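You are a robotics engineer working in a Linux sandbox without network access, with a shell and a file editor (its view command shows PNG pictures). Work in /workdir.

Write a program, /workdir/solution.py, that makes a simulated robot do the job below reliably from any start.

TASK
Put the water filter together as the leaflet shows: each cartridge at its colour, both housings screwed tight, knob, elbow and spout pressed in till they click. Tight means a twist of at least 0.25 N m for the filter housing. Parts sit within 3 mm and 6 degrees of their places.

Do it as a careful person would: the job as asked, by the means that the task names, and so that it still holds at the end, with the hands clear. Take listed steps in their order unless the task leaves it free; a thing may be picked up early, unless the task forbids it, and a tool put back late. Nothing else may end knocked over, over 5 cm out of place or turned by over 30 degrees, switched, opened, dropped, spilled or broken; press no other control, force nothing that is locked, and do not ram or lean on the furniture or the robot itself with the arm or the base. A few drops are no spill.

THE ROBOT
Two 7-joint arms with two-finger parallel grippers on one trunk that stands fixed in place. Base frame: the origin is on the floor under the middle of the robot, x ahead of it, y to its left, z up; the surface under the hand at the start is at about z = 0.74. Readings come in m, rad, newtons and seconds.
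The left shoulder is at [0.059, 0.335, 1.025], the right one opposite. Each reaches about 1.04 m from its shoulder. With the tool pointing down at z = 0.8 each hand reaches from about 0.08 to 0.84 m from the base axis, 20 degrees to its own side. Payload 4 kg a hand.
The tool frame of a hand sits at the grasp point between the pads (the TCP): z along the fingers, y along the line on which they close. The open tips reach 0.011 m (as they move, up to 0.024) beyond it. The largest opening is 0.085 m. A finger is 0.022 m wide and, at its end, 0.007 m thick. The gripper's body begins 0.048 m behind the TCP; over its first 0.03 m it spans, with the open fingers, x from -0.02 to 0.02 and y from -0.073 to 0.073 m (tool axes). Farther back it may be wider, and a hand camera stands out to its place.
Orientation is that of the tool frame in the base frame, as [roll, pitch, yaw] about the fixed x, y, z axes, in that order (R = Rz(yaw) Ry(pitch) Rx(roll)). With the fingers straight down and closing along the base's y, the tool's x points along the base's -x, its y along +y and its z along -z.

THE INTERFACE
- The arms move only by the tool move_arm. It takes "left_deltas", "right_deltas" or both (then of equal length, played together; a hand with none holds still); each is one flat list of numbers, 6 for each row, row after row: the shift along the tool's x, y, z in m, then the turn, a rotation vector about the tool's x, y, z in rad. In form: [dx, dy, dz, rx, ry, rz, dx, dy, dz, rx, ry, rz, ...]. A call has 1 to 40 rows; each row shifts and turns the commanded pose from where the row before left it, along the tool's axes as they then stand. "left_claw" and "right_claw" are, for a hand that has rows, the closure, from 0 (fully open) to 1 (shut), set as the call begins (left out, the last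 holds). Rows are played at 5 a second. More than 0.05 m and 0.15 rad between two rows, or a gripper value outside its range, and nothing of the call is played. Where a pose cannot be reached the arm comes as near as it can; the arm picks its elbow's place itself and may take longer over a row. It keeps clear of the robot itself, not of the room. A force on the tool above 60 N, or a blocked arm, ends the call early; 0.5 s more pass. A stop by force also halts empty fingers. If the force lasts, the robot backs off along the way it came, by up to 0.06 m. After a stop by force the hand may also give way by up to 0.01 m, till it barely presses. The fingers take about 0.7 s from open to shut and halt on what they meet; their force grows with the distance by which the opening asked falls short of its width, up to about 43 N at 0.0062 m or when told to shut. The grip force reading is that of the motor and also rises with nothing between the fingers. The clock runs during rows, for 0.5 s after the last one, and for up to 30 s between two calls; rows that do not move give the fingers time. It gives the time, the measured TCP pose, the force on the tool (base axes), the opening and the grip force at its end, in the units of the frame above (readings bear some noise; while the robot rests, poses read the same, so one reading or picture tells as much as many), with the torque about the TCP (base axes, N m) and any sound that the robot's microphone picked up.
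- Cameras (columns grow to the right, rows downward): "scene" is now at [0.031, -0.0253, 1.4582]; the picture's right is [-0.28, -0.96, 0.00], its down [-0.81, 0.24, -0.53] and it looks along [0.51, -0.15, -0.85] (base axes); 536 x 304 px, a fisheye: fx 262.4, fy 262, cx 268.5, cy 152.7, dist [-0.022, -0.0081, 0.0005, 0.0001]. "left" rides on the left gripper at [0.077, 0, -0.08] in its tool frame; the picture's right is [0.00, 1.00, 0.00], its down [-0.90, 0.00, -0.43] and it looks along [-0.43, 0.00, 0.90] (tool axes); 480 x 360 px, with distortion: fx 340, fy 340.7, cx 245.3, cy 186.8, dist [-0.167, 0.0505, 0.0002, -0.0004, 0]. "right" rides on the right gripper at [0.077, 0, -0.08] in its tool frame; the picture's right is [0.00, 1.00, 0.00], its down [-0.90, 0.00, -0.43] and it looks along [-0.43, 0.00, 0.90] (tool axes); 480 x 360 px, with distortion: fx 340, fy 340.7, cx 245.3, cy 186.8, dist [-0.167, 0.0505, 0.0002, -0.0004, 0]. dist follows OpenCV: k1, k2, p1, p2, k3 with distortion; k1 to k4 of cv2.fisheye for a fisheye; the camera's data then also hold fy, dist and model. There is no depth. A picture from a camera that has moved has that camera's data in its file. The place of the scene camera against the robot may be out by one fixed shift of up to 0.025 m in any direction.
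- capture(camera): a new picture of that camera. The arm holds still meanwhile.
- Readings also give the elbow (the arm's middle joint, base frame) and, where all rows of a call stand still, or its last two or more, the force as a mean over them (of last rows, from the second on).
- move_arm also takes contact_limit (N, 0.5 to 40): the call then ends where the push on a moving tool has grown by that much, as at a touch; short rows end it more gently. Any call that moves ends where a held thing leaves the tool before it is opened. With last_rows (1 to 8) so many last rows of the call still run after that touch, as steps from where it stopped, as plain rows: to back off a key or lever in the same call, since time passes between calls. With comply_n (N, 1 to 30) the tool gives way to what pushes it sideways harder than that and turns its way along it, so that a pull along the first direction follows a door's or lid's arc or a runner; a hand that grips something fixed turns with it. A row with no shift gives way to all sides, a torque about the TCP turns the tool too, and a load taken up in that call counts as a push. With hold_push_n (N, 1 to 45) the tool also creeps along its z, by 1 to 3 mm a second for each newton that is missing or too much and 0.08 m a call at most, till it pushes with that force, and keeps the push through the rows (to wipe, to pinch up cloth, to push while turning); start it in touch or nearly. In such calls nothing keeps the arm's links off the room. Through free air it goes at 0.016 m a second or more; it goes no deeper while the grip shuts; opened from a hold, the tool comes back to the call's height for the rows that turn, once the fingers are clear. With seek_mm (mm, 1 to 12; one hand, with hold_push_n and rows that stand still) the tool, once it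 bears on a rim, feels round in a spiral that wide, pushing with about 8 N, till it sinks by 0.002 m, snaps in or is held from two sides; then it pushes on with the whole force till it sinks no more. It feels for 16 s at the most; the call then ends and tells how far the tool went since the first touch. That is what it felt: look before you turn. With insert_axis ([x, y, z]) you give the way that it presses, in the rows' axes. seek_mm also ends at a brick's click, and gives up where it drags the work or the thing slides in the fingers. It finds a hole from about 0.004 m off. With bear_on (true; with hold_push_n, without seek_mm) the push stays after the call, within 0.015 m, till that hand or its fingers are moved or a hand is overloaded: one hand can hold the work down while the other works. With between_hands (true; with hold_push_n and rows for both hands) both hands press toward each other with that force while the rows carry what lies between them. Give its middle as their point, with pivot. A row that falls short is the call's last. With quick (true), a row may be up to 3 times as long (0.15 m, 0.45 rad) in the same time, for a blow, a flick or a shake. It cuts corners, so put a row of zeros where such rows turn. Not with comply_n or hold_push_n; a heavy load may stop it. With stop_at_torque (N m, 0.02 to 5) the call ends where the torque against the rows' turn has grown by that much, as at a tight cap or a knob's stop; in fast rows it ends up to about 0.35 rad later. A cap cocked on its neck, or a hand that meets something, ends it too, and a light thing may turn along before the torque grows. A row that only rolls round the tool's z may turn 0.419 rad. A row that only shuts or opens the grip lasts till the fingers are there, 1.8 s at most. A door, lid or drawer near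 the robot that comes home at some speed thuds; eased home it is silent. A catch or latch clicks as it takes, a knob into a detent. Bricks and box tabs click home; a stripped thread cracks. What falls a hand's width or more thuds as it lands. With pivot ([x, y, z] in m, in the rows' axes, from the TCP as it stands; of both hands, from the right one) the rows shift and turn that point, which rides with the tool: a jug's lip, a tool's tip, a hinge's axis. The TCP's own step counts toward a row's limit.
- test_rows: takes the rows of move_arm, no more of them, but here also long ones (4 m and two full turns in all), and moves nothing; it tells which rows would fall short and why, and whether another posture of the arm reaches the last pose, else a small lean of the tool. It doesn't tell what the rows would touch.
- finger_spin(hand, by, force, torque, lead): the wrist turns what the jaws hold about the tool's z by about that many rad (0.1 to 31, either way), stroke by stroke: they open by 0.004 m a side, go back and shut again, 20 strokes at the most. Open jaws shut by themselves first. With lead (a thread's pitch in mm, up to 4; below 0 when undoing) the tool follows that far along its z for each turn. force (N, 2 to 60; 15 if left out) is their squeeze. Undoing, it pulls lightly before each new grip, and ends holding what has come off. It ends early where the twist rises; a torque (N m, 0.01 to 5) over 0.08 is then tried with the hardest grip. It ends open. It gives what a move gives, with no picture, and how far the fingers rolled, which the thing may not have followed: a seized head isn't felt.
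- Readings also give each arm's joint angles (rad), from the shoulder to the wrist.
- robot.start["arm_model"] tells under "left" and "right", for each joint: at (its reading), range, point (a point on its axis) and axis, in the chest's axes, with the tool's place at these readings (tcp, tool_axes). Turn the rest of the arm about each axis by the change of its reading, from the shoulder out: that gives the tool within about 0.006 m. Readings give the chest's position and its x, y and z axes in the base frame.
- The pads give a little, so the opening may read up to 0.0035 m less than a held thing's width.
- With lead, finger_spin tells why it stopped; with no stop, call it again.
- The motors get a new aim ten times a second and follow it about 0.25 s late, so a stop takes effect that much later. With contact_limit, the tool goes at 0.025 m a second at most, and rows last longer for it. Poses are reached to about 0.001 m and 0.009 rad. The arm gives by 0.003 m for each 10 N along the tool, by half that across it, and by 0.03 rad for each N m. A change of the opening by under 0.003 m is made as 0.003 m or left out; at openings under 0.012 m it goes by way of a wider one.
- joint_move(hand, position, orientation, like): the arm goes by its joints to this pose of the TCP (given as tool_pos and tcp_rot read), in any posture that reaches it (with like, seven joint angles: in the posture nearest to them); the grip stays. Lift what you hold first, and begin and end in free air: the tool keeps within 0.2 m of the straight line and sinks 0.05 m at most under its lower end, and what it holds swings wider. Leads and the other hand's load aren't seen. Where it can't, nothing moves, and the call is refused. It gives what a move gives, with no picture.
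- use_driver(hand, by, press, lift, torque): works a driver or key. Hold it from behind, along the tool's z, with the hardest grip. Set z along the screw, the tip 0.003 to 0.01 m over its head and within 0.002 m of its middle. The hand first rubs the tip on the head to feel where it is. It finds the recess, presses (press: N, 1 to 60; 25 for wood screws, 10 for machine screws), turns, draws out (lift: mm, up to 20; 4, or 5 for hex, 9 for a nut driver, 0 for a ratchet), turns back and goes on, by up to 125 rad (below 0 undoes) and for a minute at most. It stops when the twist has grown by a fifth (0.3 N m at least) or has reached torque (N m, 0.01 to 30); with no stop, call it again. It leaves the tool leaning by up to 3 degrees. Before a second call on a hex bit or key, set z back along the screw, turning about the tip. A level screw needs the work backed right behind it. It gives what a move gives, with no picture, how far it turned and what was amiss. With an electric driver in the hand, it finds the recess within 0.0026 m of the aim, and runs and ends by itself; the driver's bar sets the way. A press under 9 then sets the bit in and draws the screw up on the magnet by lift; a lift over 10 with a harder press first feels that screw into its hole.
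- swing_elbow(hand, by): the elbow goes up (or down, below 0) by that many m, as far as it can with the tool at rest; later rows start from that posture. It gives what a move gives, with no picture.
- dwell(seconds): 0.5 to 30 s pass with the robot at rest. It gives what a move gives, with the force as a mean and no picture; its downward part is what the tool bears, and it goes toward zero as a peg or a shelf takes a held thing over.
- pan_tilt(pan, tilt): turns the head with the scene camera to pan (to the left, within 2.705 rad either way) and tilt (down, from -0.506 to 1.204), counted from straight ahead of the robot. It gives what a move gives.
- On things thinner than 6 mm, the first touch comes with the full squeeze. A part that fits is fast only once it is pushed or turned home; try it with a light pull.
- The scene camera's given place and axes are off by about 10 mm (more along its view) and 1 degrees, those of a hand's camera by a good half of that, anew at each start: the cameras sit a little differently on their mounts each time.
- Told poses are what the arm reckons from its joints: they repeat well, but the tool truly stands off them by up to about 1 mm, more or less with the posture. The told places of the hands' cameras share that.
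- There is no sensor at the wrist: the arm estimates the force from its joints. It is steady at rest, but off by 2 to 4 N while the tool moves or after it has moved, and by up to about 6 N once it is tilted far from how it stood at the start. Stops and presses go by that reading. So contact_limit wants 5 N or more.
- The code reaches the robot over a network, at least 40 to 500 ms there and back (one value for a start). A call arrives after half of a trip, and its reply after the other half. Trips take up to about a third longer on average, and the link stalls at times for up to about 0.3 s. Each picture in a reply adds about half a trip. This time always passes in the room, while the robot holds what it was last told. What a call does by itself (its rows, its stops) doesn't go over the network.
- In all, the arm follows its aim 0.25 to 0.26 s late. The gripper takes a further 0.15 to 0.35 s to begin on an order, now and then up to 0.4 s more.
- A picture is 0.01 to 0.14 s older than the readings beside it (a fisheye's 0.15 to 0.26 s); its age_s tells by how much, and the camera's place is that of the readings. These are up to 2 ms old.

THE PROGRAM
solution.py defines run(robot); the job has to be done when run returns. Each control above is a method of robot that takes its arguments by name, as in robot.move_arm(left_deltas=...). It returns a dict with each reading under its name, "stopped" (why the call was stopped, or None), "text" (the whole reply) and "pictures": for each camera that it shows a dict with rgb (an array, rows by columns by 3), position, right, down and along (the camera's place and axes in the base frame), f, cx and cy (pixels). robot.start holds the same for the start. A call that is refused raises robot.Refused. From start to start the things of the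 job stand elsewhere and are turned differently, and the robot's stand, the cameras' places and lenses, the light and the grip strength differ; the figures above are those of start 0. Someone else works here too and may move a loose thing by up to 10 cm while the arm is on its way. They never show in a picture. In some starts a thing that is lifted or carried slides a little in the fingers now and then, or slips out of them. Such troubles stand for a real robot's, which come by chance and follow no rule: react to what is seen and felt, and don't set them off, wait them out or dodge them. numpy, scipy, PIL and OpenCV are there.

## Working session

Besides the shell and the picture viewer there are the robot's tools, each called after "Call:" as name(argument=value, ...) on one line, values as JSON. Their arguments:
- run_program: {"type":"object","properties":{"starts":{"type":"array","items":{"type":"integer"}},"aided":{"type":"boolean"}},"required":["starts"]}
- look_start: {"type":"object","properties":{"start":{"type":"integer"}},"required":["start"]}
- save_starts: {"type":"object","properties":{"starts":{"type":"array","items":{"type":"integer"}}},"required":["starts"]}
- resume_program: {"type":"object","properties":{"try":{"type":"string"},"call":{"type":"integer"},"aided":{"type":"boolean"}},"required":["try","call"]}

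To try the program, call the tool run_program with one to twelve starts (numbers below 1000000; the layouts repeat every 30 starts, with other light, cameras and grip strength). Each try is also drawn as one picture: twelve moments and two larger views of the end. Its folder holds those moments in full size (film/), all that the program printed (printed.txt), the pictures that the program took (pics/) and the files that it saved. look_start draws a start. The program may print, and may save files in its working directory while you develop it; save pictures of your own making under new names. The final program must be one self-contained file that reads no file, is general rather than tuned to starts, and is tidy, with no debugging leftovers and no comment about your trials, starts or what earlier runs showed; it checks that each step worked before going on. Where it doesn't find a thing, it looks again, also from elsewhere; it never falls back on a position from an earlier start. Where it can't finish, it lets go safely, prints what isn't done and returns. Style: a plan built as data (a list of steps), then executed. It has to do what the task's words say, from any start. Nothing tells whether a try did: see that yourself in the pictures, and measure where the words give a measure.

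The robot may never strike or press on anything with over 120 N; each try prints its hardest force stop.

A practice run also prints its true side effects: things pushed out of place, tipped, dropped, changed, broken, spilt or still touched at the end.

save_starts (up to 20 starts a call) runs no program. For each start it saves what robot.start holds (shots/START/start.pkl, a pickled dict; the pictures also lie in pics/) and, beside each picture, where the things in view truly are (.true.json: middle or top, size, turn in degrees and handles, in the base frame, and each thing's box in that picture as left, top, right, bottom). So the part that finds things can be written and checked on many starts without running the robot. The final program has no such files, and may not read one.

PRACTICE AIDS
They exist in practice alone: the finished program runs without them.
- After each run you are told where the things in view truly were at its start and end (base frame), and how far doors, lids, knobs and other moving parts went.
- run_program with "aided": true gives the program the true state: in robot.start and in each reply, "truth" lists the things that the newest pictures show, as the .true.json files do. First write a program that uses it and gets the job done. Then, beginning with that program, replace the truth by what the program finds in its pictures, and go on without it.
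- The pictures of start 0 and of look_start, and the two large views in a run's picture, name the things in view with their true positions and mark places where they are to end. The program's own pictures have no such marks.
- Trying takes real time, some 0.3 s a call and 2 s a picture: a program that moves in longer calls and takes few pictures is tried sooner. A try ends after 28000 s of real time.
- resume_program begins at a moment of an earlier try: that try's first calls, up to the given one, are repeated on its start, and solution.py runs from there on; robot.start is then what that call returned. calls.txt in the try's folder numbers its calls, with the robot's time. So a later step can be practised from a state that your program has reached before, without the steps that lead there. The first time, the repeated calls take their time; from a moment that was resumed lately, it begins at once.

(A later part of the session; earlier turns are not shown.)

```bash
cd /workdir; cat src/00_head.py src/10_geometry.py src/20_solids.py src/30_things.py src/35_kinds.py
```

```text
"""Assembles the water filter as its leaflet shows."""
from collections import namedtuple
from copy import copy
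from functools import cached_property
from itertools import compress, product

import cv2
import numpy as np
from scipy.spatial.transform import Rotation

# ---------------------------------------------------------------- geometry

UP = np.array([0.0, 0.0, 1.0])


def unit(v):
    v = np.asarray(v, float)
    return v / np.maximum(np.linalg.norm(v, axis=-1, keepdims=True), 1e-12)


def rotation(vec):
    """Rotation matrices of rotation vectors, of any leading shape."""
    vec = np.asarray(vec, float)
    return Rotation.from_rotvec(vec.reshape(-1, 3)).as_matrix().reshape(vec.shape[:-1] + (3, 3))


def about(axis, angle):
    """Rotations about one axis, given as 0, 1 or 2."""
    return rotation(np.asarray(angle, float)[..., None] * np.eye(3)[axis])


def pose(R=None, p=(0.0, 0.0, 0.0)):
    R = np.eye(3) if R is None else np.asarray(R, float)
    p = np.asarray(p, float)
    T = np.zeros(np.broadcast_shapes(R.shape[:-2], p.shape[:-1]) + (4, 4))
    T[..., :3, :3], T[..., :3, 3], T[..., 3, 3] = R, p, 1.0
    return T


def inverse(T):
    R = np.swapaxes(T[..., :3, :3], -1, -2)
    return pose(R, -(R @ T[..., :3, 3:])[..., 0])


def apply(T, points):
    """Points (n, 3) carried by a pose or by a stack of poses."""
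    return np.asarray(points, float) @ np.swapaxes(T[..., :3, :3], -1, -2) + T[..., None, :3, 3]


def place(T, point):
    return T[..., :3, :3] @ np.asarray(point, float) + T[..., :3, 3]


def shifted(T, shift):
    """The pose moved along the base's axes."""
    return pose(T[..., :3, :3], T[..., :3, 3] + shift)


def backed(T, distance):
    """The pose drawn back along its own z."""
    return shifted(T, -distance * T[..., :3, 2])


def nudged(T, step, centre=(0.0, 0.0, 0.0)):
    """The pose after a shift and a turn (six numbers, own axes) about its own point centre."""
    step = np.asarray(step, float)
    R = rotation(step[..., 3:])
    return T @ pose(R, step[..., :3] + centre - R @ np.asarray(centre, float))


def difference(A, B, centre=(0.0, 0.0, 0.0)):
    """The step that nudges pose A to pose B."""
    D = inverse(A) @ B
    return np.r_[place(D, centre) - centre, Rotation.from_matrix(D[:3, :3]).as_rotvec()]


def frame(z, x=None):
    """Axes with this z, and with x as near to the given one as may be."""
    z = unit(z)
    x = np.eye(3)[np.argmin(np.abs(z), axis=-1)] if x is None else np.asarray(x, float)
    x = unit(x - z * np.sum(x * z, axis=-1, keepdims=True))
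    return np.stack([x, np.cross(z, x), np.broadcast_to(z, x.shape)], axis=-1)


def angle_between(a, b):
    return np.arccos(np.clip(np.sum(unit(a) * unit(b), axis=-1), -1.0, 1.0))


def wrapped(angle):
    return (angle + np.pi) % (2 * np.pi) - np.pi


def spread_out(points, most):
    """The numbers of so many points that lie far from each other."""
    out, gaps = [], np.linalg.norm(points - points.mean(axis=0), axis=1)
    while len(out) < min(most, len(points)):
        out.append(gaps.argmax())
        gaps = np.minimum(gaps if len(out) > 1 else np.inf, np.linalg.norm(points - points[out[-1]], axis=1))
    return out


def mm(*values):
    return np.array(values, float) / 1000.0


# ---------------------------------------------------------------- shapes

BLUE, ORANGE, RED, DARK, WHITE, GREY, PLEATS, STEEL, GLASS, WOOD, MAT, BLACK, CLOTH, TABLE, BORDER = range(15)
RIMS, LIMBS = 1, 2


def rod(a, b, radius, colour, bore=0.0, edges=RIMS | LIMBS):
    """A cylinder from a to b, in mm; edges tells which of its edges are sharp enough to fit."""
    a, b = mm(*a), mm(*b)
    size = np.r_[mm(radius, bore), np.linalg.norm(b - a) / 2]
    return [(pose(frame(b - a), (a + b) / 2), size, False, colour, edges)]


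def post(x, y, low, high, radius, colour, **more):
    return rod((x, y, low), (x, y, high), radius, colour, **more)


def block(low, high, colour, edges=RIMS, T=np.eye(4)):
    """A box between two corners, in mm."""
    low, high = mm(*low), mm(*high)
    return [(T @ pose(p=(low + high) / 2), np.abs(high - low) / 2, True, colour, edges)]


def bend(centre, u, v, radius, angles, thickness, colour):
    """A round tube bent along a circle in the plane of u and v, in mm."""
    half = 0.6 * radius * abs(angles[1] - angles[0])
    u, v, out = np.array(u), np.array(v), []
    for a in angles:
        p = centre + radius * (np.cos(a) * u + np.sin(a) * v)
        t = half * (np.cos(a) * v - np.sin(a) * u)
        out += rod(p - t, p + t, thickness / 2, colour, edges=LIMBS)
    return out


class Solids:
    """Cylinders (radius, bore, half length) and boxes (half sizes), each with a pose and a colour."""

    def __init__(self, items):
        self.items = list(items)
        self.T, self.size, self.box, self.colour, self.edges = (np.array(c) for c in zip(*self.items))
        self.half = np.where(self.box[:, None], self.size, self.size[:, [0, 0, 2]])
        self.extent = np.einsum("kij,kj->ki", np.abs(self.T[:, :3, :3]), self.half)

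    def at(self, T):
        return [(T @ item[0], *item[1:]) for item in self.items]

    def along(self, a, b, radius):
        """The solids that may come within this radius of the line from a to b."""
        offset, line = self.T[:, :3, 3] - a, b - a
        gap = offset - np.clip(offset @ line / (line @ line), 0, 1)[:, None] * line
        return list(compress(self.items, np.linalg.norm(gap, axis=1) < radius + np.linalg.norm(self.half, axis=1)))

    def local(self, points):
        R = self.T[:, :3, :3]
        turned = points @ R.transpose(1, 0, 2).reshape(3, -1)
        return turned.reshape(points.shape[:-1] + (len(R), 3)) - np.einsum("kji,kj->ki", R, self.T[:, :3, 3])

    def distance(self, points, within=0.1):
        """Signed distance from each point to the nearest solid, as far as it is within the given range."""
        flat = points.reshape(-1, 3).T.astype(np.float32)
        out = np.full(flat.shape[1], within, np.float32)
        for T, size, box, extent in zip(self.T.astype(np.float32), self.size, self.box, self.extent + within):
            offset = flat - T[:3, 3:]
            near = np.flatnonzero(np.all(np.abs(offset) < extent[:, None], axis=0))
            if not len(near):
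                continue
            x, y, z = T[:3, :3].T @ offset[:, near]
            if box:
                gaps = [np.abs(x) - size[0], np.abs(y) - size[1], np.abs(z) - size[2]]
            else:
                radius = np.hypot(x, y)
                gaps = [np.maximum(radius - size[0], (size[1] or -1.0) - radius), np.abs(z) - size[2]]
            outside = np.sqrt(sum(np.maximum(g, 0.0) ** 2 for g in gaps))
            out[near] = np.minimum(out[near], outside + np.minimum(np.max(gaps, axis=0), 0.0))
        return out.reshape(points.shape[:-1])

    def cast(self, eye, rays, shrink=0.0):
        """Distance along each unit ray to the first opaque solid, and that solid's colour."""
        o = self.local(eye)
        d = self.local(eye + rays) - o
        d = np.where(np.abs(d) < 1e-9, 1e-9, d)
        half = self.size - shrink
        a, b = (-half - o) / d, (half - o) / d
        near, far = np.minimum(a, b), np.maximum(a, b)
        slope = d[..., 0] ** 2 + d[..., 1] ** 2
        middle = -(o[:, 0] * d[..., 0] + o[:, 1] * d[..., 1]) / slope
        miss = o[:, 0] ** 2 + o[:, 1] ** 2 - middle ** 2 * slope
        chord = np.sqrt(np.maximum(half[:, 0] ** 2 - miss, 0.0) / slope)
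        bore = np.where(self.size[:, 1] > 0, self.size[:, 1] + shrink, 0.0)
        hollow = np.sqrt(np.maximum(bore ** 2 - miss, 0.0) / slope)
        enter = np.maximum(near[..., 2], middle - chord)
        enter = np.where(np.abs(enter - middle) < hollow, middle + hollow, enter)
        enter = np.where(self.box, near.max(axis=-1), enter)
        leave = np.where(self.box, far.min(axis=-1), np.minimum(far[..., 2], middle + chord))
        hit = (enter < leave) & (enter > 0) & (half[:, 2] > 0) & (self.colour != GLASS)
        enter = np.where(hit, enter, np.inf)
        first = enter.argmin(axis=-1)
        depth = enter[np.arange(len(rays)), first]
        return depth, np.where(np.isfinite(depth), self.colour[first], TABLE)

    def outline(self, eye, spacing):
        """Points, tangents and solid numbers along the edges that may show from the eye."""
        out = []

        def line(a, b):
            n = int(np.clip(np.linalg.norm(b - a) / spacing, 1, 40))
            return a + (np.arange(n)[:, None] + 0.5) / n * (b - a), np.tile(unit(b - a), (n, 1))

        def circle(radius, z):
            a = np.linspace(0, 2 * np.pi, int(max(2 * np.pi * radius / spacing, 10)), endpoint=False)
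            return (np.c_[radius * np.cos(a), radius * np.sin(a), np.full(len(a), z)],
                    np.c_[-np.sin(a), np.cos(a), 0 * a])

        for k, ((T, size, box, _, edges), e) in enumerate(zip(self.items, self.local(eye))):
            curves = []
            if box and edges:
                for axis, s, t in product(range(3), (-1, 1), (-1, 1)):
                    if size[axis] > spacing and (size[2] > 0.001 or np.roll([1, s, t], axis)[2] > 0):
                        curves.append(line(size * np.roll([-1, s, t], axis), size * np.roll([1, s, t], axis)))
            if not box and edges & RIMS:
                curves += [circle(r, z) for r in size[:2] if r > 0 for z in (-size[2], size[2])]
            if not box and edges & LIMBS and np.hypot(*e[:2]) > 1.05 * size[0]:
                for side in (-1, 1):
                    a = np.arctan2(e[1], e[0]) + side * np.arccos(size[0] / np.hypot(*e[:2]))
                    foot = size[0] * np.array([np.cos(a), np.sin(a), 0.0])
                    curves.append(line(foot - size[2] * UP, foot + size[2] * UP))
            out += [(apply(T, p), t @ T[:3, :3].T, np.full(len(p), k)) for p, t in curves]
        return (np.concatenate(c) for c in zip(*out))

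    def contour(self, eyes):
        """A few points on the borders that the cylinders show to each of the eyes (n, 3)."""
        out, quarters = [], np.array([-0.75, -0.25, 0.25, 0.75])
        for (T, (radius, _, half), box, _, edges), e in zip(self.items, self.local(eyes).transpose(1, 2, 0)):
            wide = np.arccos(np.minimum(radius / np.hypot(e[0], e[1]), 1.0))[:, None]
            near, spots = half * np.sign(e[2])[:, None], []
            if edges & LIMBS and half > 0.005:
                spots += [(side * wide, half * (quarters if half > 0.008 else 0 * near)) for side in (-1, 1)]
            if edges & RIMS and radius > 0.007 and not box:
                spots += [(np.arange(8) * np.pi / 4, near), (wide * quarters, -near)]
            for turn, z in spots:
                a, z = np.broadcast_arrays(np.arctan2(e[1], e[0])[:, None] + turn, z)
                out.append(apply(T, np.stack([radius * np.cos(a), radius * np.sin(a), z], axis=-1)))
        return np.concatenate(out, axis=1)

    def balls(self, spacing=0.007):
        """Balls that fill the solids from inside, as rows of x, y, z, radius and colour."""
        out = []
        for (T, size, box, colour, _), half in zip(self.items, self.half):
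            radius = half.min() if box or not size[1] else min(size[2], (size[0] - size[1]) / 2)
            gap, half = max(spacing, radius), half - radius
            x, y, z = (np.linspace(-h, h, int(np.ceil(2 * h / gap - 0.2)) + 1) for h in half)
            turns = np.linspace(0, 2 * np.pi, int(2 * np.pi * half[0] / gap) + 1, endpoint=False)
            across = product(x, y) if box else zip(half[0] * np.cos(turns), half[0] * np.sin(turns))
            out += [np.r_[place(T, (*p, h)), radius, colour] for p in across for h in z]
        return np.array(out)

    def rims(self, radius=0.002):
        """Small balls in the corners of the thick cylinders, which the others leave empty."""
        out = [np.r_[place(T, (np.cos(a), np.sin(a), z) * (half - radius)), radius, colour]
               for (T, size, box, colour, _), half in zip(self.items, self.half)
               if not box and not size[1] and half.min() > 0.008 for z in (-1, 1) for a in np.arange(14) * np.pi / 7]
        return np.reshape(out, (-1, 5))


def carried(T, balls):
    return np.c_[apply(T, balls[:, :3]), balls[:, 3:]]


# ---------------------------------------------------------------- the gripper

FULL_OPENING, HAND_CAMERA = 0.0852, (77, 0, -80)


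def fingertip(width):
    """How far the tips reach beyond the TCP at this opening."""
    return np.sqrt(0.0575 ** 2 - (width / 2 - 0.0057) ** 2) - 0.0328


def pads(width):
    inner, tip, out = 500 * width, 1000 * fingertip(width), []
    for side in (-1, 1):
        a, b = side * inner, side * (inner + 6.5)
        out += block((-11, a, tip - 37.4), (11, b, tip - 5.7), BLACK)
        out += block((-5.3, a, tip - 11.4), (5.3, b, tip), BLACK)
        out += [item for x in (-5.3, 5.3) for item in rod((x, a, tip - 5.7), (x, b, tip - 5.7), 5.7, BLACK)]
    return out


def hand_body(width):
    """All of the hand behind its pads: the fingers' links, the palm, the cameras and the wrist."""
    inner, tip = 500 * width, 1000 * fingertip(width)
    swing = 0.8 * (1 - width / FULL_OPENING)
    knuckle = 30.6 + 31.7 * np.cos(swing - 0.12), -83.5 + 31.7 * np.sin(swing - 0.12)
    out = []
    for side in (-1, 1):
        out += block((-7.5, side * (inner + 3), tip - 42), (7.5, side * (inner + 13), tip - 6), BLACK, 0)
        out += rod((0, side * (inner + 8), tip - 41), (0, side * (inner + 31), tip - 52), 9, BLACK, edges=0)
        out += rod((0, side * (inner + 24), tip - 44), (0, side * knuckle[0], knuckle[1] - 8), 9, BLACK, edges=0)
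        for x in (-13, 13):
            out += rod((x, side * (inner + 7.5), tip - 38), (x, side * 13.2, -77.5), 7, BLACK, edges=0)
    out += block((-20, -42, -105), (20, 42, -62), BLACK, 0) + post(0, 0, -190, -78, 42, BLACK, edges=0)
    out += post(0, 0, -355, -125, 48, BLACK, edges=0) + block((30, -48, -172), (82, 48, -140), BLACK, 0)
    out += block((-55, -20, -130), (-33, 20, -92), BLACK, 0) + rod((35, 0, -125), (78, 0, -102), 9, BLACK, edges=0)
    return out + block((-14, -21, -34), (14, 21, -3), BLACK, 0, pose(about(1, -0.445), mm(*HAND_CAMERA)))


def pad_balls(width):
    return mm(*((x, side * (500 * width + 3.3), 1000 * fingertip(width) - back, 3.3, 1000 * BLACK)
                for side, x, back in product((-1, 1), (-6.7, 0, 6.7), (3.3, 10, 17, 25, 33))))


def hand_balls(width):
    return np.r_[pad_balls(width), Solids(hand_body(width)).balls()]


def hand_solids(T, width):
    return Solids(pads(width) + hand_body(width)).at(T)

# ---------------------------------------------------------------- the things (mm, z = 0 at each one's foot)

class Kind:
    """The shape of a thing, and the coloured balls that it is looked for by.

    A round thing looks the same however it is turned about its own z; a flat one can only stand upright.
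    """

    def __init__(self, name, solids, tints=(), marks=None, round=True, flat=False, stem=0):
        self.name, self.shape, self.round, self.flat = name, Solids(solids), round, flat
        self.balls = self.shape.balls(0.04 if flat else 0.007)
        centres, extent = self.shape.T[:, :3, 3], self.shape.extent
        self.middle = ((centres - extent).min(axis=0) + (centres + extent).max(axis=0)) / 2
        probes = Solids(marks).balls(0.022 if flat else 0.012) if marks else self.balls[np.isin(self.balls[:, 4], tints)]
        self.probes = probes if flat else probes[spread_out(probes[:, :3], 18)]
        self.heart = self.probes[:, :3].mean(axis=0)
        self.stem = stem / 1000
        self.balls = np.r_[self.balls, self.shape.rims()]
        self.bearing = self.balls[self.balls[:, 2] > self.stem]
        self.drawn = not self.shape.box.all()


def lines(points, radius, colour):
    return [item for a, b in zip(points, points[1:]) for item in rod(a, b, radius, colour)]


def oblong(x, y, z):
    return [(x, y, z), (-x, y, z), (-x, -y, z), (x, -y, z), (x, y, z)]


TABLE_HEIGHT = 0.74
BOSSES = {"pleated": (-45, 12), "resin": (45, 12)}
STANDS = (190, -115), (185, -35)
INLET, OUTLET, VALVE = (-105, 12), (105, 20), (105, -28)
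DECK, BOARD_TOP = 44, 12

BASE = Kind("filter base",
            block((-125, -50, BOARD_TOP), (125, 50, DECK), WHITE, 0)
            + block((19, -43, DECK - 14), (71, -25, DECK + 0.2), ORANGE)
            + [item for x, y in BOSSES.values() for item in post(x, y, DECK, 56, 21, DARK)
               + post(x, y, 56, 76, 4.75, DARK, edges=LIMBS)]
            + post(*INLET, DECK, 60, 10.8, BLUE) + post(*OUTLET, DECK, 60, 11, STEEL)
            + post(*VALVE, DECK, 50, 9, STEEL) + post(*VALVE, 50, 63, 3.5, STEEL, edges=LIMBS),
            marks=[item for x, y in BOSSES.values() for item in post(x, y, 28, 68, 18, DARK)]
            + post(*INLET, 43, 61, 8, BLUE) + rod((22, -34, DECK), (68, -34, DECK), 3, ORANGE)
            + lines([(-45, -34, DECK), (-105, -30, DECK)], 6, WHITE), round=False, flat=True)
BOARD = Kind("parts board",
             block((-300, -160, 0), (300, 120, 11), WOOD, 0) + block((-300, -160, 11), (300, 120, 11.5), MAT)
             + [block((x - 13.3, y - 13.3, 11), (x + 13.3, y + 13.3, 28), WOOD)[0] for x, y in STANDS]
             + [block((x - 28.4, -115.8, 11), (x + 28.4, -104.2, 19), WOOD)[0] for x in (-255, -170)], (WOOD,),
             round=False, flat=True)
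LEAFLET_FACE = pose(about(0, -np.pi / 6))
LEAFLET = Kind("leaflet", block((-211, 0, 0), (211, 55, 305), WHITE, 0, LEAFLET_FACE)
               + block((-211, 110, 0), (211, 197, 200), WHITE, 0),
               marks=Solids(lines([(-201, 0, 276), (-201, 0, 12), (201, 0, 12), (201, 0, 276)], 0.3, BLACK)
                            + lines([(-121, 0, 276), (-121, 0, 12)], 0.3, BLACK)
                            + lines([(-40, 0, 276), (-40, 0, 12)], 0.3, BLACK)
                            + lines([(-201, 0, 144), (80, 0, 144), (80, 0, 12)], 0.3, BLACK)
                            + lines([(-140, 0, 130), (-132, 0, 130), (-136, 0, 136)], 3, BLUE)
                            + lines([(-5, 0, 65), (37, 0, 63)], 2, BLUE)
                            + lines([(146, 0, 55), (160, 0, 55)], 2, ORANGE)).at(LEAFLET_FACE), round=False, flat=True)
TRAY = Kind("tray", block((-107, -142, 0), (107, 142, 28), WOOD, 0) + block((-115, -150, 28), (115, 150, 29.5), WOOD)
            + block((-85, -110, 30), (85, 110, 120), CLOTH, 0),
            marks=lines(oblong(105, 135, 28), 1, WOOD) + lines(oblong(126, 161, 28), 1, TABLE)
            + lines(oblong(15, 15, 50), 10, CLOTH), round=False, flat=True)
SEAL = Kind("sealing ring", post(0, 0, 0, 4, 25.75, RED, bore=21.6), (RED,))
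PLEATED = Kind("pleated cartridge",
               post(0, 0, 5, 77, 16.7, PLEATS, edges=LIMBS) + post(0, 0, 0, 5, 17, GREY) + post(0, 0, 77, 82, 17, GREY)
               + post(0, 0, 82, 92, 4.7, GREY),
               marks=post(0, 0, 5, 70, 12, PLEATS) + post(0, 0, 76, 84, 14, WHITE) + post(0, 0, 84, 92, 4, WHITE))
RESIN = Kind("resin cartridge", post(0, 0, 0, 82, 16.7, ORANGE) + post(0, 0, 82, 92, 4.6, ORANGE), (ORANGE,))
CENTRER = Kind("centring ring", post(0, 0, 0, 7, 20.9, DARK, bore=5), (DARK,))
HOUSING = Kind("filter housing",
               post(0, 0, 0, 23.5, 26.3, BLUE, bore=22) + post(0, 0, 23.5, 111, 24.4, GLASS), (BLUE,))
KNOB = Kind("valve knob", post(0, 0, 0, 18, 12.4, BLUE), (BLUE,))
ELBOW = Kind("inlet elbow",
             post(0, 0, 0, 14, 4.6, BLUE) + post(0, 0, 14, 28.5, 8.6, BLUE) + post(0, 0, 28.5, 42.5, 7.3, BLUE)
             + rod((0, 0, 36.8), (-24.5, 0, 36.8), 4.7, BLUE), (BLUE,), round=False, stem=14)
SPOUT = Kind("swan neck spout",
             post(0, 0, 0, 14, 4.6, STEEL) + post(0, 0, 14, 30, 8.7, STEEL)
             + post(0, 0, 30, 99.5, 3.8, STEEL, edges=LIMBS) + post(48, 0, 88.5, 99.5, 3.8, STEEL)
             + bend((24, 0, 99.5), (-1, 0, 0), (0, 0, 1), 24, (np.arange(8) + 0.5) * np.pi / 8, 7.6, STEEL),
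             (STEEL,), round=False, stem=14)
```

```bash
cd /workdir; cat src/50_view.py src/55_search.py
```

```text
# ---------------------------------------------------------------- pictures

FINEST = 0.0004
# A weighting of red, green and blue that is higher on each colour than on what lies around it.
EDGE_CUES = {BLUE: (-1.0, 0.0, 1.0), ORANGE: (1.0, 0.0, -1.0), RED: (1.0, -1.0, 0.0), WOOD: (1.0, 0.0, -1.0),
             DARK: (-0.33, -0.34, -0.33), BLACK: (-0.33, -0.34, -0.33), WHITE: (0.33, 0.34, 0.33),
             MAT: (-1.0, 0.2, 0.3)}
NO_CONTRAST = {BLUE: (), ORANGE: (WOOD, RED), RED: (ORANGE,), WOOD: (ORANGE, RED), DARK: (BLACK, PLEATS, STEEL),
               BLACK: (DARK, PLEATS, STEEL), WHITE: (TABLE, STEEL), MAT: (DARK, BLACK, BLUE, PLEATS, STEEL)}


def sample(image, pixels):
    """The image's values at pixels (n, m, 2), interpolated."""
    return cv2.remap(image, pixels.astype(np.float32), None, cv2.INTER_LINEAR, borderMode=cv2.BORDER_REPLICATE)


class Camera:
    """A lens, and the error of its mount as far as it has been measured."""

    def __init__(self, picture):
        self.focal = np.array([picture["f"], picture["fy"]])
        self.centre = np.array([picture["cx"], picture["cy"]])
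        self.dist, self.fisheye = np.array(picture["dist"], float), picture["model"] == "fisheye"
        self.shape = picture["rgb"].shape[:2]
        self.correction = np.eye(4)

    def project(self, p):
        """Pixels of points in the camera's frame; those out of its field land far outside."""
        z = np.maximum(p[..., 2], 1e-4)
        x, y = p[..., 0] / z, p[..., 1] / z
        r2 = x * x + y * y
        if self.fisheye:
            r = np.sqrt(r2) + 1e-9
            t = np.arctan(r)
            gain = t * np.polyval(np.r_[self.dist[::-1], 1.0], t * t) / r
            x, y = x * gain, y * gain
        else:
            k1, k2, p1, p2, k3 = self.dist
            r2 = np.minimum(r2, 1.6)
            gain = 1 + r2 * (k1 + r2 * (k2 + r2 * k3))
            x, y = (x * gain + 2 * p1 * x * y + p2 * (r2 + 2 * x * x),
                    y * gain + 2 * p2 * x * y + p1 * (r2 + 2 * y * y))
        pixels = np.stack([x, y], axis=-1) * self.focal + self.centre
        return np.where(p[..., 2:] > 0.01, np.clip(pixels, -2000, 2000), -2000.0)

    def rays(self, pixels):
        K = np.array([[self.focal[0], 0, self.centre[0]], [0, self.focal[1], self.centre[1]], [0, 0, 1]])
        undistort = cv2.fisheye.undistortPoints if self.fisheye else cv2.undistortPoints
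        flat = undistort(np.asarray(pixels, float).reshape(-1, 1, 2), K, self.dist)[:, 0]
        return unit(np.c_[flat, np.ones(len(flat))])

    def inside(self, pixels, border=0):
        return np.all((pixels >= border) & (pixels <= np.array(self.shape[::-1]) - 1 - border), axis=-1)


class View:
    """One picture, with the place that it was taken from and the hands that may hide part of it."""

    def __init__(self, camera, picture, tool=None, hands=()):
        self.camera, self.tool, self.hands = camera, tool, list(hands)
        axes = np.column_stack([picture["right"], picture["down"], picture["along"]])
        self.told = pose(Rotation.from_matrix(axes).as_matrix(), picture["position"])
        self.rgb = cv2.GaussianBlur(picture["rgb"].astype(np.float32), (0, 0), 0.6)

    @cached_property
    def maps(self):
        """For each colour, how many pixels deep in it each pixel lies; under BORDER, minus the way to a border."""
        grey = self.rgb.mean(axis=2)
        plain = np.ptp(self.rgb, axis=2) < 0.3 * grey + 5
        rgb = self.rgb / self.rgb[plain & (grey >= np.percentile(grey[plain], 70))].mean(axis=0)
        light = rgb.mean(axis=2)
        r, g, b = np.moveaxis(rgb / (3 * light[..., None] + 0.1), 2, 0)
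        plain = (r - b < 0.09) & (b - r < 0.07)
        span = int(np.clip(0.03 * self.camera.focal[0] / (self.eye[2] - TABLE_HEIGHT), 15, 60)) | 1
        around = cv2.medianBlur(np.clip(160 * light[::4, ::4], 1, 255).astype(np.uint8), span) / 160
        contrast = light / cv2.resize(around, light.shape[::-1])
        grain = cv2.blur(np.abs(light - cv2.blur(light, (5, 5))), (7, 7)) / (light + 0.1)
        mottled = plain & ((grain > 1.2 * np.median(grain) + 0.008) | (np.abs(contrast - 1) > 0.12))
        smooth = np.clip(200 * np.sqrt(cv2.GaussianBlur(rgb, (0, 0), 0.8)), 0, 255).astype(np.uint8)
        masks = {BLUE: (b - r > 0.09) & (b - g > 0.05), ORANGE: (r - b > 0.22) & (g - b > 0.07),
                 RED: (r - g > 0.13) & (g - b < 0.085), CLOTH: (g - r > 0.13) & (b - g < 0.05),
                 WOOD: (r - b > 0.055) & (r - b < 0.24), TABLE: np.abs(r - b) < 0.055,
                 DARK: plain & (contrast < 0.83) & (light < 0.6), WHITE: plain & (contrast > 1.12) & (light > 0.7),
                 BLACK: plain & (light < 0.93 * cv2.morphologyEx(light, cv2.MORPH_CLOSE, np.ones((7, 7)))),
                 PLEATS: mottled, STEEL: mottled, BORDER: cv2.Canny(smooth, 10, 22, L2gradient=True) > 0}
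        maps = np.zeros((BORDER + 1,) + light.shape, np.int8)
        for colour, mask in masks.items():
            within, without = (cv2.distanceTransform(m.astype(np.uint8), cv2.DIST_L2, 3) for m in (mask, ~mask))
            maps[colour] = np.clip(np.rint(within - without), -127, 127)
        return maps

    def shows(self, point):
        """Whether a point lies in the picture and is not hidden by a hand."""
        pixel = self.project(point)
        return bool(self.camera.inside(pixel, 8)) and not self.fingers[int(pixel[1]), int(pixel[0])]

    @cached_property
    def fingers(self):
        return self.cover(self.hands)

    def cover(self, solids):
        """The pixels that these solids take up."""
        mask, things = np.zeros(self.camera.shape, np.uint8), Solids(solids)
        a = np.arange(12) * np.pi / 6
        drum = np.array([(np.cos(t), np.sin(t), z) for t in a for z in (-1, 0, 1)])
        crate = np.array(list(product((-1, -0.5, 0, 0.5, 1), repeat=3)))
        for T, half, box, colour in zip(things.T, things.half, things.box, things.colour):
            pixels = self.project(apply(T, (crate if box else drum) * (half + 0.001)))
            pixels = pixels[self.camera.inside(pixels, -300)]
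            if len(pixels) > 2 and colour != GLASS:
                cv2.fillConvexPoly(mask, cv2.convexHull(np.rint(pixels).astype(np.int32)), 1)
        return mask > 0

    @property
    def pose(self):
        return self.told @ self.camera.correction

    @property
    def eye(self):
        return self.pose[:3, 3]

    def project(self, points):
        return self.camera.project((points - self.eye) @ self.pose[:3, :3])

    def rays(self, pixels):
        return self.camera.rays(pixels) @ self.pose[:3, :3].T

    def edges(self, shape, T, others):
        """The visible colour borders of a shape at T: points (own frame), pixels, outward normals, solids."""
        eye = self.eye
        pixel = np.linalg.norm(T[:3, 3] - eye) / self.camera.focal[0]
        own, tangents, solid = shape.outline(place(inverse(T), eye), max(4 * pixel, 0.0015))
        keep = self.camera.inside(self.project(apply(T, own)), 4)
        own, tangents, solid = own[keep], tangents[keep] @ T[:3, :3].T, solid[keep]
        if not len(own):
            return own, own[:, :2], own[:, :2], solid
        points, colour = apply(T, own), shape.colour[solid]
        middle = points.mean(axis=0)
        around = Solids(others + self.hands).along(eye, 1.5 * middle - 0.5 * eye, np.ptp(points, axis=0).max())
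        world = Solids(shape.at(T) + around)
        rays, depth = unit(points - eye), np.linalg.norm(points - eye, axis=1)
        side = np.cross(tangents, rays)
        keep = (world.cast(eye, rays, 0.0003)[0] > depth) & (np.linalg.norm(side, axis=1) > 0.25)
        side = unit(side)
        plus, minus = (world.cast(eye, unit(rays + s * side / self.camera.focal[0]))[1] for s in (1.3, -1.3))
        keep &= ((plus == colour) != (minus == colour)) | (colour == GLASS)
        beyond = np.where(plus == colour, minus, plus)
        keep &= np.array([b not in NO_CONTRAST.get(c, ()) for c, b in zip(colour, beyond)])
        pixels = self.project(points)
        outward = self.project(points + 1e-4 * side * np.where(plus == colour, -1, 1)[:, None]) - pixels
        normals = unit(self.project(points + 1e-4 * tangents) - pixels) @ np.array([[0, 1], [-1, 0]])
        normals *= np.sign(np.sum(normals * outward, axis=1))[:, None]
        return own[keep], pixels[keep], normals[keep], solid[keep]

    def nearest_steps(self, pixels, normals, colours, reach):
        """For each edge point, how far along its normal the picture steps in colour, and how strongly."""
        offsets = np.arange(-reach - 1.5, reach + 1.51, 0.5)
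        line = pixels[:, None] + offsets[:, None] * normals[:, None]
        along = normals[:, None, ::-1] * [1, -1]
        profile = sum(sample(self.rgb, line + s * along) for s in (-1, 0, 1)) / 3
        fall = profile[:, :-4] - profile[:, 4:]
        cues = np.array([EDGE_CUES.get(c, (0, 0, 0)) for c in colours], float)
        signed = np.einsum("nmc,nc->nm", fall, cues)
        strength = np.where(cues.any(axis=1)[:, None], signed, np.linalg.norm(fall, axis=2) / 1.7)
        before, here, after, offsets = strength[:, :-2], strength[:, 1:-1], strength[:, 2:], offsets[3:-3]
        peaks = np.where((here >= before) & (here > after), np.maximum(here, 0), 0)
        best = np.argmax(np.sqrt(peaks) * np.exp(-0.5 * (offsets / reach) ** 2), axis=1)
        a, b, c, peak = (v[np.arange(len(best)), best] for v in (before, here, after, peaks))
        return offsets[best] + np.clip(0.25 * (a - c) / np.minimum(a - 2 * b + c, -1e-6), -0.25, 0.25), peak


class Match:
    """A shape's edges in one view, each paired with the colour step that lies nearest in the picture.

    Distances count in pixels or, close to the camera, in units of the shapes' finest detail.
    """

    def __init__(self, view, shape, T, others, reach):
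        self.view = view
        self.points, pixels, self.normals, self.solid = view.edges(shape, T, others)
        self.colours = shape.colour[self.solid]
        depth = np.linalg.norm(apply(T, self.points) - view.eye, axis=1, keepdims=True)
        stride = np.maximum(FINEST * view.camera.focal[0] / depth, 1.0)
        self.offsets = strength = np.zeros(0)
        if len(pixels):
            self.offsets, strength = view.nearest_steps(pixels, self.normals * stride, self.colours, reach)
        self.targets = pixels + self.offsets[:, None] * self.normals * stride
        self.normals /= stride
        self.sure = np.clip((strength - 3.0) / 9.0, 0.0, 1.0)
        self.trust = np.where(np.isin(self.colours, (GLASS, PLEATS, STEEL)), 0.4, 1.0)
        self.weights = self.sure * self.trust * min(1.0, 6.0 / np.sqrt(len(pixels) + 1))

    def residuals(self, T, camera_pose=None):
        camera_pose = self.view.pose if camera_pose is None else camera_pose
        pixels = self.view.camera.project(apply(inverse(camera_pose) @ T, self.points))
        return np.sum((pixels - self.targets) * self.normals, axis=1)


def least_squares(residuals, weights, x, spread, tolerance, rounds=4):
    """Robust fit of the numbers x, which are expected within spread of zero; tolerance in pixels."""
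    x, spread = np.array(x, float), np.asarray(spread, float)
    r = residuals(x)
    J = np.column_stack([(residuals(x + 1e-5 * e) - r) / 1e-5 for e in np.eye(len(x))])
    start = x.copy()
    for _ in range(rounds):
        now = r + J @ (x - start)
        w = weights / (1 + (now / tolerance) ** 2) ** 2 / 0.5 ** 2
        x -= np.linalg.solve(J.T @ (J * w[:, None]) + np.diag(spread ** -2.0), J.T @ (w * now) + x / spread ** 2)
    return x


# ---------------------------------------------------------------- finding things in pictures

class Evidence:
    """Some views, without the parts of them that the hands and known things take up."""

    def __init__(self, views, known):
        self.views = views
        self.covered = [view.fingers | view.cover(known) if known else view.fingers for view in views]

    def probe(self, centres, points_from, colours, radii, slack, unseen=0.25):
        """How well the points round each centre have their colours, from 0 to 1, in the views that show them."""
        total = count = None
        for view, covered in zip(self.views, self.covered):
            rows = np.flatnonzero(view.camera.inside(view.project(centres), -60 if unseen < 0.4 else -2000))
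            points = points_from(view, rows)
            if total is None:
                total, count = (np.full((len(centres), points.shape[1]), v) for v in (unseen, 1.0))
            pixels = view.project(points)
            x, y = np.moveaxis(np.clip(np.rint(pixels), 0, np.array(covered.shape[::-1]) - 1).astype(int), -1, 0)
            scale = view.camera.focal[0] / np.linalg.norm(centres[rows] - view.eye, axis=1)[:, None]
            lack = (0.8 * radii * scale - view.maps[colours, y, x]) / ((0.6 * radii + slack) * scale + 1)
            shown = view.camera.inside(pixels) & ~covered[y, x]
            total[rows] += shown * np.clip(1 - lack, 0, 1)
            count[rows] += shown
        return total / count

    def agreement(self, kind, T, slack, borders=True):
        """How well each pose of a thing agrees with the pictures, from 0 to 1."""
        centres, colours = place(T, kind.heart), kind.probes[:, 4].astype(int)
        fits = self.probe(centres, lambda view, rows: apply(T[rows], kind.probes[:, :3]), colours, kind.probes[:, 3],
                          slack, 0.45 if kind.flat else 0.25)
        score = np.mean([fits[:, colours == c].mean(axis=1) for c in set(colours)], axis=0)
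        if not (borders and kind.drawn):
            return score
        back = inverse(T)
        sharp = self.probe(centres, lambda view, rows: apply(T[rows], kind.shape.contour(place(back[rows], view.eye))),
                           BORDER, 0.0, slack / 2)
        return np.sqrt(score * sharp.mean(axis=1))


def distinct(points, score, gap, most):
    """The numbers of the best scored points that keep a gap between them."""
    order, out = np.argsort(-score)[:3000], []
    while len(order) and len(out) < most:
        out.append(order[0])
        order = order[np.linalg.norm(points[order] - points[order[0]], axis=1) > gap]
    return np.array(out)


def guesses(kind, evidence, low, high, chance, count=4000):
    """Poses that put some part of a thing where the pictures show its colour."""
    colour = next(c for c in (BLUE, RED, ORANGE, CLOTH, WHITE, DARK, STEEL) if c in kind.probes[:, 4])
    probes = kind.probes[kind.probes[:, 4] == colour]
    spots = chance.uniform(low, high, (int(np.clip(np.prod(high - low) / 0.008 ** 3, 20000, 100000)), 3))
    fit = evidence.probe(spots, lambda view, rows: spots[rows, None], colour, probes[:, 3].mean(), 0.004)[:, 0]
    best = distinct(spots, fit, 0.006, 200)
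    odds = np.exp(10 * fit[best])
    spots = spots[chance.choice(best, count, p=odds / odds.sum())]
    lean = np.zeros(count) if kind.flat else chance.choice([0, 1, 1, 1, *chance.uniform(0, 2, 4)], count)
    R = about(2, chance.uniform(-np.pi, np.pi, count)) @ about(0, lean * np.pi / 2)
    R = R @ about(2, chance.uniform(-np.pi, np.pi, count))
    return pose(R, spots - (R @ probes[chance.integers(len(probes), size=count), :3, None])[..., 0])


def clearance(kind, T, ground):
    """How far a thing hovers over the ground at each pose; below zero where it sinks in."""
    return (ground.distance(apply(T, kind.bearing[:, :3]), 0.035) - kind.bearing[:, 3]).min(axis=-1)


def search(kind, evidence, T, ground, chance, most=5, slack=0.0015):
    """Breeds guessed poses into the few that agree best with the pictures and rest on the ground."""
    size = np.linalg.norm(kind.probes[:, :3] - kind.heart, axis=1).max() + 0.005

    def rated(T, loose):
        score = evidence.agreement(kind, T, loose)
        return score if kind.flat else score - 15 * np.maximum(np.abs(clearance(kind, T, ground)) - loose, 0)

    if kind.flat:
        T[:, 2, 3] = TABLE_HEIGHT
    T = T[np.argsort(-evidence.agreement(kind, T, 0.008, False))[:1500]]
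    score = rated(T, 0.008)
    for step, keep in zip(np.geomspace(0.008, 0.0008, 18), np.geomspace(80, most, 18).astype(int)):
        marks = np.c_[place(T, kind.heart), 0.015 * T[:, :3, 2], (0 if kind.round else 0.015) * T[:, :3, 0]]
        T = np.repeat(T[distinct(marks, score, 0.01, keep)][:, None], 200 // keep + 3, axis=1)
        change = chance.normal(size=T.shape[:2] + (6,)) * step * chance.uniform(0.2, 1.2, T.shape[:2] + (1,))
        change *= (chance.random(change.shape) < 0.6) * ([1, 1, 0, 0, 0, 1] if kind.flat else 1)
        change[:, -1, 3:] *= 1 if kind.flat else 2 * size / step
        change[:, 0] = 0
        R = rotation(change[..., 3:] / size) @ T[..., :3, :3]
        T = pose(R, place(T, kind.heart) + change[..., :3] - R @ kind.heart)
        score = rated(T.reshape(-1, 4, 4), max(step, slack)).reshape(T.shape[:2])
        T, score = T[np.arange(len(T)), score.argmax(axis=1)], score.max(axis=1)
    order = np.argsort(-score)
    return T[order], score[order]


ADRIFT, RESTING = (0.004, 0.004, 0.004, 0.15, 0.15, 0.15), (0.004, 0.004, 0.0002, 0.002, 0.002, 0.15)
SLIDING, HELD = (0.002, 0.002, 1e-6, 1e-6, 1e-6, 0.01), (0.003, 0.0015, 0.003, 0.04, 0.1, 0.06)
LYING, STANDING = (0.002, 0.002, 0.0008, 0.03, 0.03, 0.06), (0.002, 0.002, 0.0008, 0.004, 0.004, 0.06)


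class Fit:
    """A pose fitted to the edges in some views; spread tells how far it may shift and turn about the axes.

    Its share is that of the edges which were found in all the views, its latest that in the last view.
    """

    def __init__(self, kind, T, views, others, spread, reaches=(5, 4, 3, 2, 2), axes=None):
        self.T, self.share, self.found, self.latest = T, 0.0, 0.0, 0.0
        pivot = pose(axes, place(T, kind.middle))
        rest, x = inverse(pivot) @ T, np.zeros(6)

        def residuals(x):
            moved = nudged(pivot, x) @ rest
            return np.concatenate([match.residuals(moved) for match in matches])

        for reach in reaches:
            matches = [Match(view, kind.shape, nudged(pivot, x) @ rest, others, reach) for view in views]
            if sum(len(match.sure) for match in matches) < 8:
                return
            x = least_squares(residuals, np.concatenate([match.weights for match in matches]), x, spread, reach / 2)
        hits = np.concatenate([match.sure for match in matches]) * (np.abs(residuals(x)) < 1.2)
        trust = np.concatenate([match.trust for match in matches])
        self.T, self.share, self.found = nudged(pivot, x) @ rest, hits @ trust / trust.sum(), hits.sum()
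        last = len(hits) - len(matches[-1].sure)
        self.latest = (hits[last:].sum() + 3 * self.share) / (len(hits) - last + 3)


def follow(kind, T, views, others, spread, chance, axes=None):
    """The best of the fits from a pose and from those poses round it that agree best with the views."""
    pivot = pose(axes, place(T, kind.middle))
    guess = nudged(pivot, chance.normal(size=(1500, 6)) * spread) @ inverse(pivot) @ T
    score = Evidence(views, []).agreement(kind, guess, 0.0015)
    starts = [(T, (12, 9, 6, 4, 3, 2))] + [(t, (5, 4, 3, 2, 2)) for t in (T, *guess[np.argsort(-score)[:2]])]
    return max((Fit(kind, t, views, others, spread, reaches, axes) for t, reaches in starts),
               key=lambda fit: fit.share - 0.025 * np.linalg.norm(difference(pivot, fit.T @ inverse(T) @ pivot) / spread))


def calibrate(views, base, board, reaches):
    """Fits the cameras' mounts, the base and the board to the edges of these two."""
    cameras = list({id(view.camera): view.camera for view in views}.values())
    x = np.r_[np.zeros(7), np.ravel([difference(np.eye(4), camera.correction) for camera in cameras])]
    spread = np.r_[0.02, 0.02, 0.005, 0.05, 0.02, 0.02, 0.05, np.tile([0.006] * 3 + [0.01] * 3, len(cameras))]

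    def poses(x):
        mounts = {id(camera): nudged(np.eye(4), step) for camera, step in zip(cameras, x[7:].reshape(-1, 6))}
        return nudged(base, [*x[:3], 0, 0, x[3]]), nudged(board, [*x[4:6], x[2], 0, 0, x[6]]), mounts

    def residuals(x):
        *things, mounts = poses(x)
        return np.concatenate([match.residuals(things[k], match.view.told @ mounts[id(match.view.camera)])
                               for k, match in matches])

    for reach in reaches:
        at_base, at_board, _ = poses(x)
        matches = [(0, Match(view, BASE.shape, at_base, BOARD.shape.at(at_board), reach)) for view in views]
        matches += [(1, Match(view, BOARD.shape, at_board, BASE.shape.at(at_base), reach)) for view in views]
        x = least_squares(residuals, np.concatenate([match.weights for _, match in matches]), x, spread, reach / 2)
        for camera in cameras:
            camera.correction = poses(x)[2][id(camera)]
    found = np.concatenate([match.sure for _, match in matches]) * (np.abs(residuals(x)) < 1.0)
    return *poses(x)[:2], found.mean()
```

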